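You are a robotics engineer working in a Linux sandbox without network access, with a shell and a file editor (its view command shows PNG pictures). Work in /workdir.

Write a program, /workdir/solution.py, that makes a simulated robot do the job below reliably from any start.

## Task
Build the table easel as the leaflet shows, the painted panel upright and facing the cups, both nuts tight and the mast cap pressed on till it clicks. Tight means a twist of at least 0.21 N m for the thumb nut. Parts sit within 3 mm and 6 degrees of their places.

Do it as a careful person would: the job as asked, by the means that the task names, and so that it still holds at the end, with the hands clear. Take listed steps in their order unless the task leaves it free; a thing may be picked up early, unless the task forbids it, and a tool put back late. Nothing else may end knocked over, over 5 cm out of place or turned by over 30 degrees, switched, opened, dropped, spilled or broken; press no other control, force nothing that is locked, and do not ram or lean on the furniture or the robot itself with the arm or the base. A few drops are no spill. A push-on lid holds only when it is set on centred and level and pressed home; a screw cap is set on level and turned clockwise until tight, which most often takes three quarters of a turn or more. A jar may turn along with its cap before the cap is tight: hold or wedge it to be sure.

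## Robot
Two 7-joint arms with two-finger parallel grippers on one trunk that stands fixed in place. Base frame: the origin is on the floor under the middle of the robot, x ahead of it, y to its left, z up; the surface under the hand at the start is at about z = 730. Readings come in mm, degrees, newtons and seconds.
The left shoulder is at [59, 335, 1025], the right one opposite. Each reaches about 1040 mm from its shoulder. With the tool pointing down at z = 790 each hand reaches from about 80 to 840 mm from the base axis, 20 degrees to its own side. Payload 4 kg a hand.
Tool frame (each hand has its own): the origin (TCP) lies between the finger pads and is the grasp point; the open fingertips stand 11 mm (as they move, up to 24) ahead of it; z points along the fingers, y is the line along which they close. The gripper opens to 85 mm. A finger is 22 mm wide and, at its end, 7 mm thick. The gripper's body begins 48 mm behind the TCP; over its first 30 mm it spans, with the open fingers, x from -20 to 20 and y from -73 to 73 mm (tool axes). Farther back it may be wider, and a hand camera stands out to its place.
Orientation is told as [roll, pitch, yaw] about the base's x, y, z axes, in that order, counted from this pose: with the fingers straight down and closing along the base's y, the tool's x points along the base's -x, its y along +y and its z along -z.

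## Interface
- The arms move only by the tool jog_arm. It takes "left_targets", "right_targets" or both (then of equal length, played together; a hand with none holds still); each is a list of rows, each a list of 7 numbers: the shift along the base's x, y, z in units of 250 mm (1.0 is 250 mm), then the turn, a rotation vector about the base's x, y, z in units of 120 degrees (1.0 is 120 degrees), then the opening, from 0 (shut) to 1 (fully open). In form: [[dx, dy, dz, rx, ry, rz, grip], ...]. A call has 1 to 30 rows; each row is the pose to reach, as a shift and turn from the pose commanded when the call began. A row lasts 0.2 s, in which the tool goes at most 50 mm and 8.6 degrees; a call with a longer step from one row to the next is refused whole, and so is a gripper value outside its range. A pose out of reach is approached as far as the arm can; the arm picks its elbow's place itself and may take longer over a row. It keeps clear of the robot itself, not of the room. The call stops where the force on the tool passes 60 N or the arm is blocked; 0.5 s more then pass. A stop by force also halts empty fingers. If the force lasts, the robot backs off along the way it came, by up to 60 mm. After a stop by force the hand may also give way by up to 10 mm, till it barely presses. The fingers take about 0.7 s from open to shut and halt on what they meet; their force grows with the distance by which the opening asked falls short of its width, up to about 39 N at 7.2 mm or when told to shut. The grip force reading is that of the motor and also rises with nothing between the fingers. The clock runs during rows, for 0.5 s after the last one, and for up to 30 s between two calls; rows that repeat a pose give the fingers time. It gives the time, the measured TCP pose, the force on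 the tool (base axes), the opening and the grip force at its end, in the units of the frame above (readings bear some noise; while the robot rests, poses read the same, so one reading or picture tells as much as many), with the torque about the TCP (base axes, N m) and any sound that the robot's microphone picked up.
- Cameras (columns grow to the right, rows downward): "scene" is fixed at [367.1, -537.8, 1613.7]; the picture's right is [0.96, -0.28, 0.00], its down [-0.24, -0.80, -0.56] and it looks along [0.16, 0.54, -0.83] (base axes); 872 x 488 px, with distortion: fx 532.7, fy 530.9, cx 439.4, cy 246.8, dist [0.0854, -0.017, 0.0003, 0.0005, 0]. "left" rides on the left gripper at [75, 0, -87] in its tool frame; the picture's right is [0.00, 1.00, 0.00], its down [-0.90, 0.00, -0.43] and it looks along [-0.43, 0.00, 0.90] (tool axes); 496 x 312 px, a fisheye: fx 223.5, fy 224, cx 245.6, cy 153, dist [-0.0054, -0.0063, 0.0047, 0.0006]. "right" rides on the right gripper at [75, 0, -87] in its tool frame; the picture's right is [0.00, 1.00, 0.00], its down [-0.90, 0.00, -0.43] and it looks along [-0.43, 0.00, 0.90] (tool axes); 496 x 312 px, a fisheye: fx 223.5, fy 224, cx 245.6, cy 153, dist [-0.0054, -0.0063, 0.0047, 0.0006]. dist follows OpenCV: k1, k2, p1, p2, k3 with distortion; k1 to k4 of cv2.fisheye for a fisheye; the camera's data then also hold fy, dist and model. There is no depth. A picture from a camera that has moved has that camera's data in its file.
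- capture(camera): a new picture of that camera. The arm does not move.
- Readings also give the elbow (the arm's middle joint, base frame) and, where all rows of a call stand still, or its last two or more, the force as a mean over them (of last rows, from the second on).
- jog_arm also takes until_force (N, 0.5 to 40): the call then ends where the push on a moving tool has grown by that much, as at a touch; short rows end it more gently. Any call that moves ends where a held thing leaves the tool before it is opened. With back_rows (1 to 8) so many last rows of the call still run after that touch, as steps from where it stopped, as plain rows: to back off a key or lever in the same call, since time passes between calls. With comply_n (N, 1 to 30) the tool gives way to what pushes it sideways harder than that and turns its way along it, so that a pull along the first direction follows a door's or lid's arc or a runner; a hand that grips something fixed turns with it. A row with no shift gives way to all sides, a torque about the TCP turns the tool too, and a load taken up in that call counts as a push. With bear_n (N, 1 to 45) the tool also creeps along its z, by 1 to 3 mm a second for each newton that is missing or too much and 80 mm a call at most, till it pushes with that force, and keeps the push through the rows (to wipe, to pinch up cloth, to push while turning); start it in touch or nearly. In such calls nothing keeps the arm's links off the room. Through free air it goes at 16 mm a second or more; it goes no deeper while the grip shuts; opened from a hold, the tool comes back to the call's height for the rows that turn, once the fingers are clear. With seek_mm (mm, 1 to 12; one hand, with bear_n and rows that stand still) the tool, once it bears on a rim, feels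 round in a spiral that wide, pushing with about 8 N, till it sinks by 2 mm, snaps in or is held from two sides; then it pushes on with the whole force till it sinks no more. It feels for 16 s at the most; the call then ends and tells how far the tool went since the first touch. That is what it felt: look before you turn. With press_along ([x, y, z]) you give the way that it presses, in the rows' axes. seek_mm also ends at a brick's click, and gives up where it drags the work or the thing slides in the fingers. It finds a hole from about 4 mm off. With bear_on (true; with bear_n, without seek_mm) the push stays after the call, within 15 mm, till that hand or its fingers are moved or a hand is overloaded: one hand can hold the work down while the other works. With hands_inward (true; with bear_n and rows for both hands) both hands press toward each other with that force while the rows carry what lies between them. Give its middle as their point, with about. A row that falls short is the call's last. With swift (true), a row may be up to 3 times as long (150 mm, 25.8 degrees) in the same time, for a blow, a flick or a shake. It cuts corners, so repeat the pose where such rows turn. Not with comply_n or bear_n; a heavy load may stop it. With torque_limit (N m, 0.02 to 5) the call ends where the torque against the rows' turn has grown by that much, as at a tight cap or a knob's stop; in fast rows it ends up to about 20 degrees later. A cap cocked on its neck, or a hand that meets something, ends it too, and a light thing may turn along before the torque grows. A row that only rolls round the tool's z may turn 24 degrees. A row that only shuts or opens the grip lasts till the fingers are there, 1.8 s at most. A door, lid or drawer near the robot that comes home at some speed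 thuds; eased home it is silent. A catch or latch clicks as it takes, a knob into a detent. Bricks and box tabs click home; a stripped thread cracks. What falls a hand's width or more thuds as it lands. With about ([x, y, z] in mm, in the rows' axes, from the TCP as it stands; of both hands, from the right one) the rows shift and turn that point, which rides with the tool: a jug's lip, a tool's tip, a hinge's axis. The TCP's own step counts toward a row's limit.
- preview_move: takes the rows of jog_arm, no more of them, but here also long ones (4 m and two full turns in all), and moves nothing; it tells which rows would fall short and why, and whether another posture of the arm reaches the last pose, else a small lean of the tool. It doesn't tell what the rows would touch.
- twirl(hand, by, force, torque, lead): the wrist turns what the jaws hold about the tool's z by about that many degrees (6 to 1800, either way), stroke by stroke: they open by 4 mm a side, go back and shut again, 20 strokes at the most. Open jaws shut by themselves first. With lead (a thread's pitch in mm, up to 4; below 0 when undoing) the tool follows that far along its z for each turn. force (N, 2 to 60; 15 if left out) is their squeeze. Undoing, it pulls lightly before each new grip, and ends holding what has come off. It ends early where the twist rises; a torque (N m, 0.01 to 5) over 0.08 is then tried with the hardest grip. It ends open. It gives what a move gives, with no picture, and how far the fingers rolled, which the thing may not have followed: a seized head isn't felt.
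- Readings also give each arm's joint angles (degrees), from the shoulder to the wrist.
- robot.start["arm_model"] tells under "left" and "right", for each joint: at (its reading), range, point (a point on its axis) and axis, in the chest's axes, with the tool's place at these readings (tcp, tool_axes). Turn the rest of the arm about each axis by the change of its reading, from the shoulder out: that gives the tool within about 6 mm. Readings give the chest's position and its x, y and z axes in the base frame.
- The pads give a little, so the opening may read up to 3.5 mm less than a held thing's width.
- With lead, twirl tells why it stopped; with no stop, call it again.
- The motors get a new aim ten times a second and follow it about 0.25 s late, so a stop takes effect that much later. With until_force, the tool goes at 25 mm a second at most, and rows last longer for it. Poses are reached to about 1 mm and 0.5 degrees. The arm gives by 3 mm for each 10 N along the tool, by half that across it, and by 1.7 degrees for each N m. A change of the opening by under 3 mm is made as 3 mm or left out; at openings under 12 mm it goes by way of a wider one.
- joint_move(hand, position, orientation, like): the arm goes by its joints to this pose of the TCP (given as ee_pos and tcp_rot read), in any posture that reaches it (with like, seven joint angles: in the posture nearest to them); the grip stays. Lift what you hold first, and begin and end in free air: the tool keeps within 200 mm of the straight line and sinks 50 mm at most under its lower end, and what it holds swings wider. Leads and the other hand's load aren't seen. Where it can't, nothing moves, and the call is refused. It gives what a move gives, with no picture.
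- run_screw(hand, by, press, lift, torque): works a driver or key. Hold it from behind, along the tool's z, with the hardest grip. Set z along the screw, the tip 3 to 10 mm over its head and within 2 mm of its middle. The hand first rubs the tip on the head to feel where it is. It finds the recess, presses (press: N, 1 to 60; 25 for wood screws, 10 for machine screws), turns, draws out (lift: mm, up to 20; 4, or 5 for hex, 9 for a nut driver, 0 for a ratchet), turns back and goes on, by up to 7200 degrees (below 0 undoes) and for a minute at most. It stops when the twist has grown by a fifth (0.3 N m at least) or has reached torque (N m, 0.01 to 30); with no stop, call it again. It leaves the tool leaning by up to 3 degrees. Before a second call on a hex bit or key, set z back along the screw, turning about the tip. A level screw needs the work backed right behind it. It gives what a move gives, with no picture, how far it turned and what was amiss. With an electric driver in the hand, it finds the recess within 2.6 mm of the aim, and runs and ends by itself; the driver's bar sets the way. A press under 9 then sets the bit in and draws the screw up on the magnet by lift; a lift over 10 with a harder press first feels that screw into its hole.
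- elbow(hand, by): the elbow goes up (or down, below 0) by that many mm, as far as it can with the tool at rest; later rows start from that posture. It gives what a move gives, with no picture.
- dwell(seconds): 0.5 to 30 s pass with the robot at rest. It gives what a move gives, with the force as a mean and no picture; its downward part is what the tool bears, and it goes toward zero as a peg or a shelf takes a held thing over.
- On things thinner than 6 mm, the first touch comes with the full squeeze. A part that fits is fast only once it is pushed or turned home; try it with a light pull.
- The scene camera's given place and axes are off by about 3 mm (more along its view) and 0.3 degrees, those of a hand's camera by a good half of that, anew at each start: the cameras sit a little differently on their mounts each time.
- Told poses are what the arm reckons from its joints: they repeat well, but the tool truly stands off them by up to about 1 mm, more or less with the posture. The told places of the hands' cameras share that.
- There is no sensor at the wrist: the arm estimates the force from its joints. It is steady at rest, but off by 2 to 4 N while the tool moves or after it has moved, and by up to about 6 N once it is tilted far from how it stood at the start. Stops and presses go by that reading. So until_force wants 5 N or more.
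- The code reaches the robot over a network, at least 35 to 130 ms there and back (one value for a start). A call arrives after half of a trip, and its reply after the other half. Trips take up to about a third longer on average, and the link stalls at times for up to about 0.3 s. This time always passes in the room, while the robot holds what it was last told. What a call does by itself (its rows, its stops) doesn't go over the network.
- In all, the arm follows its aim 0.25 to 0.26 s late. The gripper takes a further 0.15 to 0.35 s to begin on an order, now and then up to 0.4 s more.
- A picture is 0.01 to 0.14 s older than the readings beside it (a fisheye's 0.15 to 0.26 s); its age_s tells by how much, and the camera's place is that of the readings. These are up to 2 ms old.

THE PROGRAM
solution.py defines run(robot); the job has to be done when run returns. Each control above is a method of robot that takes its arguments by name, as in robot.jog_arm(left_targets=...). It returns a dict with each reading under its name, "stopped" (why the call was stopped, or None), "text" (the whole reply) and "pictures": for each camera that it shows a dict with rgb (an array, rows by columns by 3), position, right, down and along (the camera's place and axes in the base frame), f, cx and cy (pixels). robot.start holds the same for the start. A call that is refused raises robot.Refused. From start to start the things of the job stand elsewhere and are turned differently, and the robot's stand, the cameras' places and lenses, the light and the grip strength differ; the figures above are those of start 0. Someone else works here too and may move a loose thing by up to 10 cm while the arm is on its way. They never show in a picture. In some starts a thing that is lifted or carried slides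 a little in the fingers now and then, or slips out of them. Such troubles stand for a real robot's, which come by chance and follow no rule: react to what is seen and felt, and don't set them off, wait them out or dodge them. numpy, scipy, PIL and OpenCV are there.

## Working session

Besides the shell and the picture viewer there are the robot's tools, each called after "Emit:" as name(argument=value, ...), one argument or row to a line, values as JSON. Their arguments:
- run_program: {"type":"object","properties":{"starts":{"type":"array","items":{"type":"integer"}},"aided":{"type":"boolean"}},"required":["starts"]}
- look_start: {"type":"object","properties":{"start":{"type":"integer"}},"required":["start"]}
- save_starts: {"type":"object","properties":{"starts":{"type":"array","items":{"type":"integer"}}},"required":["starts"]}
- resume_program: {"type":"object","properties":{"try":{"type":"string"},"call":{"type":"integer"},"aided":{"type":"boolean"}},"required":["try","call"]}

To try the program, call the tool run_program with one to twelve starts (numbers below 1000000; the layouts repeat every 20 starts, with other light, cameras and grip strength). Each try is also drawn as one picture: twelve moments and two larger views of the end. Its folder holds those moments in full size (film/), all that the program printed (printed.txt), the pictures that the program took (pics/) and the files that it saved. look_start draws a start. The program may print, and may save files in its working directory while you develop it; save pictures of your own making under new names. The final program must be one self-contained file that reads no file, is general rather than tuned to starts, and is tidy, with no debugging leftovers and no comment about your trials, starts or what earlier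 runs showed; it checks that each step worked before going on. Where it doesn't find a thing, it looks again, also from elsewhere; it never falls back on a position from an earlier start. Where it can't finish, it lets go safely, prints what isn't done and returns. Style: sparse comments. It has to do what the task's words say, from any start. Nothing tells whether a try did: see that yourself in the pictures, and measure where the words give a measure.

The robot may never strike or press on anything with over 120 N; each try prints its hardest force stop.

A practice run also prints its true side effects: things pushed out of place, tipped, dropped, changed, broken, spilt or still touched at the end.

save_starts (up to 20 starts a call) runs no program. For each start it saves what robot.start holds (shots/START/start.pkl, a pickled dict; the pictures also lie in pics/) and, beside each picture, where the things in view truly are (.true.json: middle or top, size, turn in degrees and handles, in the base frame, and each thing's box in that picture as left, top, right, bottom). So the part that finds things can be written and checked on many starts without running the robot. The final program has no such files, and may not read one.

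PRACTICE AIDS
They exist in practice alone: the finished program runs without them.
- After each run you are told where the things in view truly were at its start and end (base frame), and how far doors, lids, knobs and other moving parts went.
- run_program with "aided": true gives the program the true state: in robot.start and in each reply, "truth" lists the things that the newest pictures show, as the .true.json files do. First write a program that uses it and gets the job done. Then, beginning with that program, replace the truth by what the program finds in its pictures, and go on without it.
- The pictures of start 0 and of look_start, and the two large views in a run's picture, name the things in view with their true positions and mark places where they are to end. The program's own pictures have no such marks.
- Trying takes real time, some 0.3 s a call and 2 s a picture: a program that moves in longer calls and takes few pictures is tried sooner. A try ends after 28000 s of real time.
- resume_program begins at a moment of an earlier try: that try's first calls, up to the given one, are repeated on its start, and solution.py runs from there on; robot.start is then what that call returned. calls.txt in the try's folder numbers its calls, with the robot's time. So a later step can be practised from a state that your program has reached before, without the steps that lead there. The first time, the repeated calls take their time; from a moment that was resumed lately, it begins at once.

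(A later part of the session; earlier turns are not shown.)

Emit:
run_program(
  starts=[10,11,12,13,14,15,16,17,18,19],
  aided=true,
)

```text
start 10: the program ran to its end; ended at 11 s after 18 calls; force stops 0; side effects: none; picture: runs/013_start10/film.png
truly, at the start (base frame, mm): easel upright middle [452.0, 340.0, 752.0], turned -90.0 degrees; thick washer middle [315.0, -35.0, 752.0], turned -90.0 degrees; white water cup middle [479.0, -314.0, 749.0], turned -2.0 degrees; easel upright middle [452.0, 396.0, 752.0], turned -90.0 degrees; thick washer middle [315.0, -85.0, 752.0], turned -90.0 degrees; white water cup middle [625.0, -173.0, 752.0], turned 134.0 degrees; dark peg middle [403.0, -25.0, 750.0], turned -90.0 degrees; dark peg middle [403.0, -77.0, 750.0], turned -90.0 degrees; dark peg middle [387.0, -129.0, 750.0], turned -90.0 degrees; grooved ledge middle [294.0, 279.0, 757.0], turned -88.0 degrees; easel cross rail middle [440.0, 460.0, 753.0], turned 0.0 degrees; short mast middle [362.0, 527.0, 749.0], turned -90.0 degrees; painted panel middle [549.0, -145.0, 817.0], turned -90.0 degrees; panel clamp middle [449.0, 601.0, 744.0], turned -85.0 degrees; thumb nut middle [392.0, -273.0, 749.0], turned 102.0 degrees; thumb nut middle [462.0, -199.0, 749.0], turned -74.0 degrees
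truly, at the end (base frame, mm): easel upright middle [452.0, 340.0, 752.0], turned -90.0 degrees; thick washer middle [315.0, -35.0, 752.0], turned -90.0 degrees; white water cup middle [479.0, -314.0, 749.0], turned -2.0 degrees; easel upright middle [452.0, 396.0, 752.0], turned -90.0 degrees; thick washer middle [315.0, -85.0, 752.0], turned -90.0 degrees; white water cup middle [625.0, -173.0, 752.0], turned 134.0 degrees; dark peg middle [403.0, -25.0, 750.0], turned -90.0 degrees; dark peg middle [403.0, -77.0, 750.0], turned -90.0 degrees; dark peg middle [387.0, -129.0, 750.0], turned -90.0 degrees; grooved ledge middle [294.0, 279.0, 757.0], turned -88.0 degrees; easel cross rail middle [440.0, 460.0, 753.0], turned 0.0 degrees; short mast middle [362.0, 527.0, 749.0], turned -90.0 degrees; painted panel middle [549.0, -145.0, 817.0], turned -90.0 degrees; panel clamp middle [449.0, 601.0, 744.0], turned -85.0 degrees; thumb nut middle [392.0, -273.0, 749.0], turned 102.0 degrees; thumb nut middle [462.0, -199.0, 749.0], turned -74.0 degrees

start 11: the program ran to its end; ended at 11 s after 18 calls; force stops 0; side effects: none; picture: runs/013_start11/film.png
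truly, at the start (base frame, mm): easel upright middle [502.0, 190.0, 752.0], turned -90.0 degrees; thick washer middle [365.0, -185.0, 752.0], turned -90.0 degrees; white water cup middle [365.0, -318.0, 759.0], turned -75.0 degrees; easel upright middle [502.0, 246.0, 752.0], turned -90.0 degrees; thick washer middle [365.0, -235.0, 752.0], turned -90.0 degrees; white water cup middle [639.0, -165.0, 759.0], turned 152.0 degrees; dark peg middle [453.0, -175.0, 750.0], turned -90.0 degrees; dark peg middle [453.0, -227.0, 750.0], turned -90.0 degrees; dark peg middle [437.0, -279.0, 750.0], turned -90.0 degrees; grooved ledge middle [375.0, 5.0, 757.0], turned -90.0 degrees; easel cross rail middle [402.0, 457.0, 743.0], turned 177.0 degrees; short mast middle [412.0, 377.0, 749.0], turned -90.0 degrees; painted panel middle [599.0, -295.0, 817.0], turned -90.0 degrees; panel clamp middle [620.0, 347.0, 749.0], turned -39.0 degrees; thumb nut middle [316.0, -135.0, 742.0], turned -93.0 degrees; thumb nut middle [500.0, -439.0, 744.0], turned 178.0 degrees
truly, at the end (base frame, mm): easel upright middle [502.0, 190.0, 752.0], turned -90.0 degrees; thick washer middle [365.0, -185.0, 752.0], turned -90.0 degrees; white water cup middle [365.0, -318.0, 759.0], turned -75.0 degrees; easel upright middle [502.0, 246.0, 752.0], turned -90.0 degrees; thick washer middle [365.0, -235.0, 752.0], turned -90.0 degrees; white water cup middle [639.0, -165.0, 759.0], turned 152.0 degrees; dark peg middle [453.0, -175.0, 750.0], turned -90.0 degrees; dark peg middle [453.0, -227.0, 750.0], turned -90.0 degrees; dark peg middle [437.0, -279.0, 750.0], turned -90.0 degrees; grooved ledge middle [375.0, 5.0, 757.0], turned -90.0 degrees; easel cross rail middle [402.0, 457.0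, 743.0], turned 177.0 degrees; short mast middle [412.0, 377.0, 749.0], turned -90.0 degrees; painted panel middle [599.0, -295.0, 817.0], turned -90.0 degrees; panel clamp middle [620.0, 347.0, 749.0], turned -39.0 degrees; thumb nut middle [316.0, -135.0, 742.0], turned -93.0 degrees; thumb nut middle [500.0, -439.0, 744.0], turned 178.0 degrees

start 12: the program ran to its end; ended at 11 s after 18 calls; force stops 0; side effects: none; picture: runs/013_start12/film.png
truly, at the start (base frame, mm): easel upright middle [502.0, 240.0, 752.0], turned -90.0 degrees; thick washer middle [365.0, -135.0, 752.0], turned -90.0 degrees; white water cup middle [480.0, -338.0, 759.0], turned 59.0 degrees; easel upright middle [502.0, 296.0, 752.0], turned -90.0 degrees; thick washer middle [365.0, -185.0, 752.0], turned -90.0 degrees; white water cup middle [654.0, -212.0, 759.0], turned -149.0 degrees; dark peg middle [453.0, -125.0, 750.0], turned -90.0 degrees; dark peg middle [453.0, -177.0, 750.0], turned -90.0 degrees; dark peg middle [437.0, -229.0, 750.0], turned -90.0 degrees; grooved ledge middle [325.0, 79.0, 757.0], turned 80.0 degrees; easel cross rail middle [490.0, 360.0, 753.0], turned 0.0 degrees; short mast middle [412.0, 427.0, 749.0], turned -90.0 degrees; painted panel middle [599.0, -245.0, 817.0], turned -90.0 degrees; panel clamp middle [518.0, 427.0, 753.0], turned -90.0 degrees; thumb nut middle [418.0, -52.0, 749.0], turned -5.0 degrees; thumb nut middle [501.0, -234.0, 749.0], turned 148.0 degrees
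truly, at the end (base frame, mm): easel upright middle [502.0, 240.0, 752.0], turned -90.0 degrees; thick washer middle [365.0, -135.0, 752.0], turned -90.0 degrees; white water cup middle [480.0, -338.0, 759.0], turned 59.0 degrees; easel upright middle [502.0, 296.0, 752.0], turned -90.0 degrees; thick washer middle [365.0, -185.0, 752.0], turned -90.0 degrees; white water cup middle [654.0, -212.0, 759.0], turned -149.0 degrees; dark peg middle [453.0, -125.0, 750.0], turned -90.0 degrees; dark peg middle [453.0, -177.0, 750.0], turned -90.0 degrees; dark peg middle [437.0, -229.0, 750.0], turned -90.0 degrees; grooved ledge middle [325.0, 79.0, 757.0], turned 80.0 degrees; easel cross rail middle [490.0, 360.0, 753.0], turned 0.0 degrees; short mast middle [412.0, 427.0, 749.0], turned -90.0 degrees; painted panel middle [599.0, -245.0, 817.0], turned -90.0 degrees; panel clamp middle [518.0, 427.0, 753.0], turned -90.0 degrees; thumb nut middle [418.0, -52.0, 749.0], turned -5.0 degrees; thumb nut middle [501.0, -234.0, 749.0], turned 148.0 degrees

start 13: the program ran to its end; ended at 12 s after 18 calls; force stops 0; side effects: none; picture: runs/013_start13/film.png
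truly, at the start (base frame, mm): easel upright middle [602.0, 290.0, 752.0], turned -90.0 degrees; thick washer middle [465.0, -85.0, 752.0], turned -90.0 degrees; white water cup middle [570.0, -321.0, 759.0], turned 31.0 degrees; easel upright middle [602.0, 346.0, 752.0], turned -90.0 degrees; thick washer middle [465.0, -135.0, 752.0], turned -90.0 degrees; white water cup middle [688.0, -85.0, 759.0], turned 178.0 degrees; dark peg middle [553.0, -75.0, 750.0], turned -90.0 degrees; dark peg middle [553.0, -127.0, 750.0], turned -90.0 degrees; dark peg middle [537.0, -179.0, 750.0], turned -90.0 degrees; grooved ledge middle [480.0, 139.0, 757.0], turned 97.0 degrees; easel cross rail middle [658.0, 432.0, 753.0], turned 4.0 degrees; short mast middle [512.0, 477.0, 749.0], turned -90.0 degrees; painted panel middle [698.0, -195.0, 817.0], turned -90.0 degrees; panel clamp middle [706.0, 536.0, 744.0], turned 176.0 degrees; thumb nut middle [507.0, -311.0, 749.0], turned 72.0 degrees; thumb nut middle [428.0, -267.0, 749.0], turned 116.0 degrees
truly, at the end (base frame, mm): easel upright middle [602.0, 290.0, 752.0], turned -90.0 degrees; thick washer middle [465.0, -85.0, 752.0], turned -90.0 degrees; white water cup middle [570.0, -321.0, 759.0], turned 31.0 degrees; easel upright middle [602.0, 346.0, 752.0], turned -90.0 degrees; thick washer middle [465.0, -135.0, 752.0], turned -90.0 degrees; white water cup middle [688.0, -85.0, 759.0], turned 178.0 degrees; dark peg middle [553.0, -75.0, 750.0], turned -90.0 degrees; dark peg middle [553.0, -127.0, 750.0], turned -90.0 degrees; dark peg middle [537.0, -179.0, 750.0], turned -90.0 degrees; grooved ledge middle [480.0, 139.0, 757.0], turned 97.0 degrees; easel cross rail middle [658.0, 432.0, 753.0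], turned 4.0 degrees; short mast middle [512.0, 477.0, 749.0], turned -90.0 degrees; painted panel middle [698.0, -195.0, 817.0], turned -90.0 degrees; panel clamp middle [706.0, 536.0, 744.0], turned 176.0 degrees; thumb nut middle [507.0, -311.0, 749.0], turned 72.0 degrees; thumb nut middle [428.0, -267.0, 749.0], turned 116.0 degrees

start 14: the program ran to its end; ended at 11 s after 18 calls; force stops 0; side effects: none; picture: runs/013_start14/film.png
truly, at the start (base frame, mm): easel upright middle [652.0, 190.0, 752.0], turned -90.0 degrees; thick washer middle [515.0, -185.0, 752.0], turned -90.0 degrees; white water cup middle [608.0, -441.0, 753.0], turned 86.0 degrees; easel upright middle [652.0, 246.0, 752.0], turned -90.0 degrees; thick washer middle [515.0, -235.0, 752.0], turned -90.0 degrees; white water cup middle [842.0, -274.0, 747.0], turned 164.0 degrees; dark peg middle [603.0, -175.0, 750.0], turned -90.0 degrees; dark peg middle [603.0, -227.0, 750.0], turned -90.0 degrees; dark peg middle [587.0, -279.0, 750.0], turned -90.0 degrees; grooved ledge middle [485.0, 17.0, 757.0], turned -92.0 degrees; easel cross rail middle [544.0, 339.0, 753.0], turned 179.0 degrees; short mast middle [562.0, 377.0, 749.0], turned -90.0 degrees; painted panel middle [748.0, -295.0, 817.0], turned -90.0 degrees; panel clamp middle [762.0, 448.0, 743.0], turned -11.0 degrees; thumb nut middle [690.0, -270.0, 749.0], turned 146.0 degrees; thumb nut middle [466.0, -432.0, 740.0], turned 106.0 degrees
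truly, at the end (base frame, mm): easel upright middle [652.0, 190.0, 752.0], turned -90.0 degrees; thick washer middle [515.0, -185.0, 752.0], turned -90.0 degrees; white water cup middle [608.0, -441.0, 753.0], turned 86.0 degrees; easel upright middle [652.0, 246.0, 752.0], turned -90.0 degrees; thick washer middle [515.0, -235.0, 752.0], turned -90.0 degrees; white water cup middle [842.0, -274.0, 747.0], turned 164.0 degrees; dark peg middle [603.0, -175.0, 750.0], turned -90.0 degrees; dark peg middle [603.0, -227.0, 750.0], turned -90.0 degrees; dark peg middle [587.0, -279.0, 750.0], turned -90.0 degrees; grooved ledge middle [485.0, 17.0, 757.0], turned -92.0 degrees; easel cross rail middle [544.0, 339.0, 753.0], turned 179.0 degrees; short mast middle [562.0, 377.0, 749.0], turned -90.0 degrees; painted panel middle [748.0, -295.0, 817.0], turned -90.0 degrees; panel clamp middle [762.0, 448.0, 743.0], turned -11.0 degrees; thumb nut middle [690.0, -270.0, 749.0], turned 146.0 degrees; thumb nut middle [466.0, -432.0, 740.0], turned 106.0 degrees

start 15: the program ran to its end; ended at 11 s after 18 calls; force stops 0; side effects: none; picture: runs/013_start15/film.png
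truly, at the start (base frame, mm): easel upright middle [552.0, 240.0, 752.0], turned -90.0 degrees; thick washer middle [415.0, -135.0, 752.0], turned -90.0 degrees; white water cup middle [524.0, -357.0, 759.0], turned 96.0 degrees; easel upright middle [552.0, 296.0, 752.0], turned -90.0 degrees; thick washer middle [415.0, -185.0, 752.0], turned -90.0 degrees; white water cup middle [606.0, -277.0, 759.0], turned -83.0 degrees; dark peg middle [503.0, -125.0, 750.0], turned -90.0 degrees; dark peg middle [503.0, -177.0, 750.0], turned -90.0 degrees; dark peg middle [487.0, -229.0, 750.0], turned -90.0 degrees; grooved ledge middle [425.0, 91.0, 757.0], turned -74.0 degrees; easel cross rail middle [540.0, 360.0, 753.0], turned 0.0 degrees; short mast middle [462.0, 427.0, 749.0], turned -90.0 degrees; painted panel middle [649.0, -245.0, 817.0], turned -90.0 degrees; panel clamp middle [549.0, 499.0, 745.0], turned 94.0 degrees; thumb nut middle [366.0, -357.0, 742.0], turned -107.0 degrees; thumb nut middle [457.0, -340.0, 749.0], turned 25.0 degrees
truly, at the end (base frame, mm): easel upright middle [552.0, 240.0, 752.0], turned -90.0 degrees; thick washer middle [415.0, -135.0, 752.0], turned -90.0 degrees; white water cup middle [524.0, -357.0, 759.0], turned 96.0 degrees; easel upright middle [552.0, 296.0, 752.0], turned -90.0 degrees; thick washer middle [415.0, -185.0, 752.0], turned -90.0 degrees; white water cup middle [606.0, -277.0, 759.0], turned -83.0 degrees; dark peg middle [503.0, -125.0, 750.0], turned -90.0 degrees; dark peg middle [503.0, -177.0, 750.0], turned -90.0 degrees; dark peg middle [487.0, -229.0, 750.0], turned -90.0 degrees; grooved ledge middle [425.0, 91.0, 757.0], turned -74.0 degrees; easel cross rail middle [540.0, 360.0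, 753.0], turned 0.0 degrees; short mast middle [462.0, 427.0, 749.0], turned -90.0 degrees; painted panel middle [649.0, -245.0, 817.0], turned -90.0 degrees; panel clamp middle [549.0, 499.0, 745.0], turned 94.0 degrees; thumb nut middle [366.0, -357.0, 742.0], turned -107.0 degrees; thumb nut middle [457.0, -340.0, 749.0], turned 25.0 degrees

start 16: the program ran to its end; ended at 13 s after 18 calls; force stops 0; side effects: none; picture: runs/013_start16/film.png
truly, at the start (base frame, mm): easel upright middle [652.0, 290.0, 752.0], turned -90.0 degrees; thick washer middle [515.0, -85.0, 752.0], turned -90.0 degrees; white water cup middle [569.0, -315.0, 759.0], turned 161.0 degrees; easel upright middle [652.0, 346.0, 752.0], turned -90.0 degrees; thick washer middle [515.0, -135.0, 752.0], turned -90.0 degrees; white water cup middle [845.0, -66.0, 749.0], turned -87.0 degrees; dark peg middle [603.0, -75.0, 750.0], turned -90.0 degrees; dark peg middle [603.0, -127.0, 750.0], turned -90.0 degrees; dark peg middle [587.0, -179.0, 750.0], turned -90.0 degrees; grooved ledge middle [498.0, 121.0, 757.0], turned -70.0 degrees; easel cross rail middle [640.0, 410.0, 753.0], turned 0.0 degrees; short mast middle [562.0, 477.0, 749.0], turned -90.0 degrees; painted panel middle [749.0, -195.0, 817.0], turned -90.0 degrees; panel clamp middle [686.0, 491.0, 753.0], turned 83.0 degrees; thumb nut middle [500.0, -179.0, 749.0], turned 31.0 degrees; thumb nut middle [659.0, -238.0, 749.0], turned 131.0 degrees
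truly, at the end (base frame, mm): easel upright middle [652.0, 290.0, 752.0], turned -90.0 degrees; thick washer middle [515.0, -85.0, 752.0], turned -90.0 degrees; white water cup middle [569.0, -315.0, 759.0], turned 161.0 degrees; easel upright middle [652.0, 346.0, 752.0], turned -90.0 degrees; thick washer middle [515.0, -135.0, 752.0], turned -90.0 degrees; white water cup middle [845.0, -66.0, 749.0], turned -87.0 degrees; dark peg middle [603.0, -75.0, 750.0], turned -90.0 degrees; dark peg middle [603.0, -127.0, 750.0], turned -90.0 degrees; dark peg middle [587.0, -179.0, 750.0], turned -90.0 degrees; grooved ledge middle [498.0, 121.0, 757.0], turned -70.0 degrees; easel cross rail middle [640.0, 410.0, 753.0], turned 0.0 degrees; short mast middle [562.0, 477.0, 749.0], turned -90.0 degrees; painted panel middle [749.0, -195.0, 817.0], turned -90.0 degrees; panel clamp middle [686.0, 491.0, 753.0], turned 83.0 degrees; thumb nut middle [500.0, -179.0, 749.0], turned 31.0 degrees; thumb nut middle [659.0, -238.0, 749.0], turned 131.0 degrees

start 17: the program ran to its end; ended at 11 s after 18 calls; force stops 0; side effects: none; picture: runs/013_start17/film.png
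truly, at the start (base frame, mm): easel upright middle [602.0, 290.0, 752.0], turned -90.0 degrees; thick washer middle [465.0, -85.0, 752.0], turned -90.0 degrees; white water cup middle [523.0, -246.0, 759.0], turned -15.0 degrees; easel upright middle [602.0, 346.0, 752.0], turned -90.0 degrees; thick washer middle [465.0, -135.0, 752.0], turned -90.0 degrees; white water cup middle [776.0, -224.0, 747.0], turned 142.0 degrees; dark peg middle [553.0, -75.0, 750.0], turned -90.0 degrees; dark peg middle [553.0, -127.0, 750.0], turned -90.0 degrees; dark peg middle [537.0, -179.0, 750.0], turned -90.0 degrees; grooved ledge middle [475.0, 105.0, 757.0], turned -90.0 degrees; easel cross rail middle [590.0, 410.0, 753.0], turned 0.0 degrees; short mast middle [512.0, 477.0, 749.0], turned -90.0 degrees; painted panel middle [698.0, -195.0, 817.0], turned -90.0 degrees; panel clamp middle [437.0, 533.0, 744.0], turned -96.0 degrees; thumb nut middle [454.0, -315.0, 749.0], turned -164.0 degrees; thumb nut middle [636.0, -142.0, 749.0], turned -121.0 degrees
truly, at the end (base frame, mm): easel upright middle [602.0, 290.0, 752.0], turned -90.0 degrees; thick washer middle [465.0, -85.0, 752.0], turned -90.0 degrees; white water cup middle [523.0, -246.0, 759.0], turned -15.0 degrees; easel upright middle [602.0, 346.0, 752.0], turned -90.0 degrees; thick washer middle [465.0, -135.0, 752.0], turned -90.0 degrees; white water cup middle [776.0, -224.0, 747.0], turned 142.0 degrees; dark peg middle [553.0, -75.0, 750.0], turned -90.0 degrees; dark peg middle [553.0, -127.0, 750.0], turned -90.0 degrees; dark peg middle [537.0, -179.0, 750.0], turned -90.0 degrees; grooved ledge middle [475.0, 105.0, 757.0], turned -90.0 degrees; easel cross rail middle [590.0, 410.0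, 753.0], turned 0.0 degrees; short mast middle [512.0, 477.0, 749.0], turned -90.0 degrees; painted panel middle [698.0, -195.0, 817.0], turned -90.0 degrees; panel clamp middle [437.0, 533.0, 744.0], turned -96.0 degrees; thumb nut middle [454.0, -315.0, 749.0], turned -164.0 degrees; thumb nut middle [636.0, -142.0, 749.0], turned -121.0 degrees

start 18: the program ran to its end; ended at 11 s after 18 calls; force stops 0; side effects: none; picture: runs/013_start18/film.png
truly, at the start (base frame, mm): easel upright middle [552.0, 290.0, 752.0], turned -90.0 degrees; thick washer middle [415.0, -85.0, 752.0], turned -90.0 degrees; white water cup middle [392.0, -306.0, 759.0], turned 121.0 degrees; easel upright middle [552.0, 346.0, 752.0], turned -90.0 degrees; thick washer middle [415.0, -135.0, 752.0], turned -90.0 degrees; white water cup middle [726.0, -149.0, 747.0], turned 36.0 degrees; dark peg middle [503.0, -75.0, 750.0], turned -90.0 degrees; dark peg middle [503.0, -127.0, 750.0], turned -90.0 degrees; dark peg middle [487.0, -179.0, 750.0], turned -90.0 degrees; grooved ledge middle [425.0, 105.0, 757.0], turned -90.0 degrees; easel cross rail middle [565.0, 407.0, 753.0], turned 9.0 degrees; short mast middle [462.0, 477.0, 749.0], turned -90.0 degrees; painted panel middle [648.0, -195.0, 817.0], turned -90.0 degrees; panel clamp middle [404.0, 375.0, 749.0], turned 76.0 degrees; thumb nut middle [366.0, -117.0, 742.0], turned -17.0 degrees; thumb nut middle [568.0, -221.0, 749.0], turned 94.0 degrees
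truly, at the end (base frame, mm): easel upright middle [552.0, 290.0, 752.0], turned -90.0 degrees; thick washer middle [415.0, -85.0, 752.0], turned -90.0 degrees; white water cup middle [392.0, -306.0, 759.0], turned 121.0 degrees; easel upright middle [552.0, 346.0, 752.0], turned -90.0 degrees; thick washer middle [415.0, -135.0, 752.0], turned -90.0 degrees; white water cup middle [726.0, -149.0, 747.0], turned 36.0 degrees; dark peg middle [503.0, -75.0, 750.0], turned -90.0 degrees; dark peg middle [503.0, -127.0, 750.0], turned -90.0 degrees; dark peg middle [487.0, -179.0, 750.0], turned -90.0 degrees; grooved ledge middle [425.0, 105.0, 757.0], turned -90.0 degrees; easel cross rail middle [565.0, 407.0, 753.0], turned 9.0 degrees; short mast middle [462.0, 477.0, 749.0], turned -90.0 degrees; painted panel middle [648.0, -195.0, 817.0], turned -90.0 degrees; panel clamp middle [404.0, 375.0, 749.0], turned 76.0 degrees; thumb nut middle [366.0, -117.0, 742.0], turned -17.0 degrees; thumb nut middle [568.0, -221.0, 749.0], turned 94.0 degrees

start 19: the program ran to its end; ended at 14 s after 18 calls; force stops 0; side effects: none; picture: runs/013_start19/film.png
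truly, at the start (base frame, mm): easel upright middle [502.0, 340.0, 752.0], turned -90.0 degrees; thick washer middle [365.0, -35.0, 752.0], turned -90.0 degrees; white water cup middle [401.0, -260.0, 759.0], turned -88.0 degrees; easel upright middle [502.0, 396.0, 752.0], turned -90.0 degrees; thick washer middle [365.0, -85.0, 752.0], turned -90.0 degrees; white water cup middle [649.0, -12.0, 759.0], turned 177.0 degrees; dark peg middle [453.0, -25.0, 750.0], turned -90.0 degrees; dark peg middle [453.0, -77.0, 750.0], turned -90.0 degrees; dark peg middle [437.0, -129.0, 750.0], turned -90.0 degrees; grooved ledge middle [318.0, 146.0, 756.0], turned 81.0 degrees; easel cross rail middle [438.0, 458.0, 753.0], turned 2.0 degrees; short mast middle [412.0, 527.0, 749.0], turned -90.0 degrees; painted panel middle [598.0, -145.0, 817.0], turned -90.0 degrees; panel clamp middle [630.0, 574.0, 749.0], turned -50.0 degrees; thumb nut middle [536.0, -211.0, 749.0], turned 10.0 degrees; thumb nut middle [502.0, -287.0, 744.0], turned 180.0 degrees
truly, at the end (base frame, mm): easel upright middle [502.0, 340.0, 752.0], turned -90.0 degrees; thick washer middle [365.0, -35.0, 752.0], turned -90.0 degrees; white water cup middle [401.0, -260.0, 759.0], turned -88.0 degrees; easel upright middle [502.0, 396.0, 752.0], turned -90.0 degrees; thick washer middle [365.0, -85.0, 752.0], turned -90.0 degrees; white water cup middle [649.0, -12.0, 759.0], turned 177.0 degrees; dark peg middle [453.0, -25.0, 750.0], turned -90.0 degrees; dark peg middle [453.0, -77.0, 750.0], turned -90.0 degrees; dark peg middle [437.0, -129.0, 750.0], turned -90.0 degrees; grooved ledge middle [318.0, 146.0, 756.0], turned 81.0 degrees; easel cross rail middle [438.0, 458.0, 753.0],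 turned 2.0 degrees; short mast middle [412.0, 527.0, 749.0], turned -90.0 degrees; painted panel middle [598.0, -145.0, 817.0], turned -90.0 degrees; panel clamp middle [630.0, 574.0, 749.0], turned -50.0 degrees; thumb nut middle [536.0, -211.0, 749.0], turned 10.0 degrees; thumb nut middle [502.0, -287.0, 744.0], turned 180.0 degrees
```

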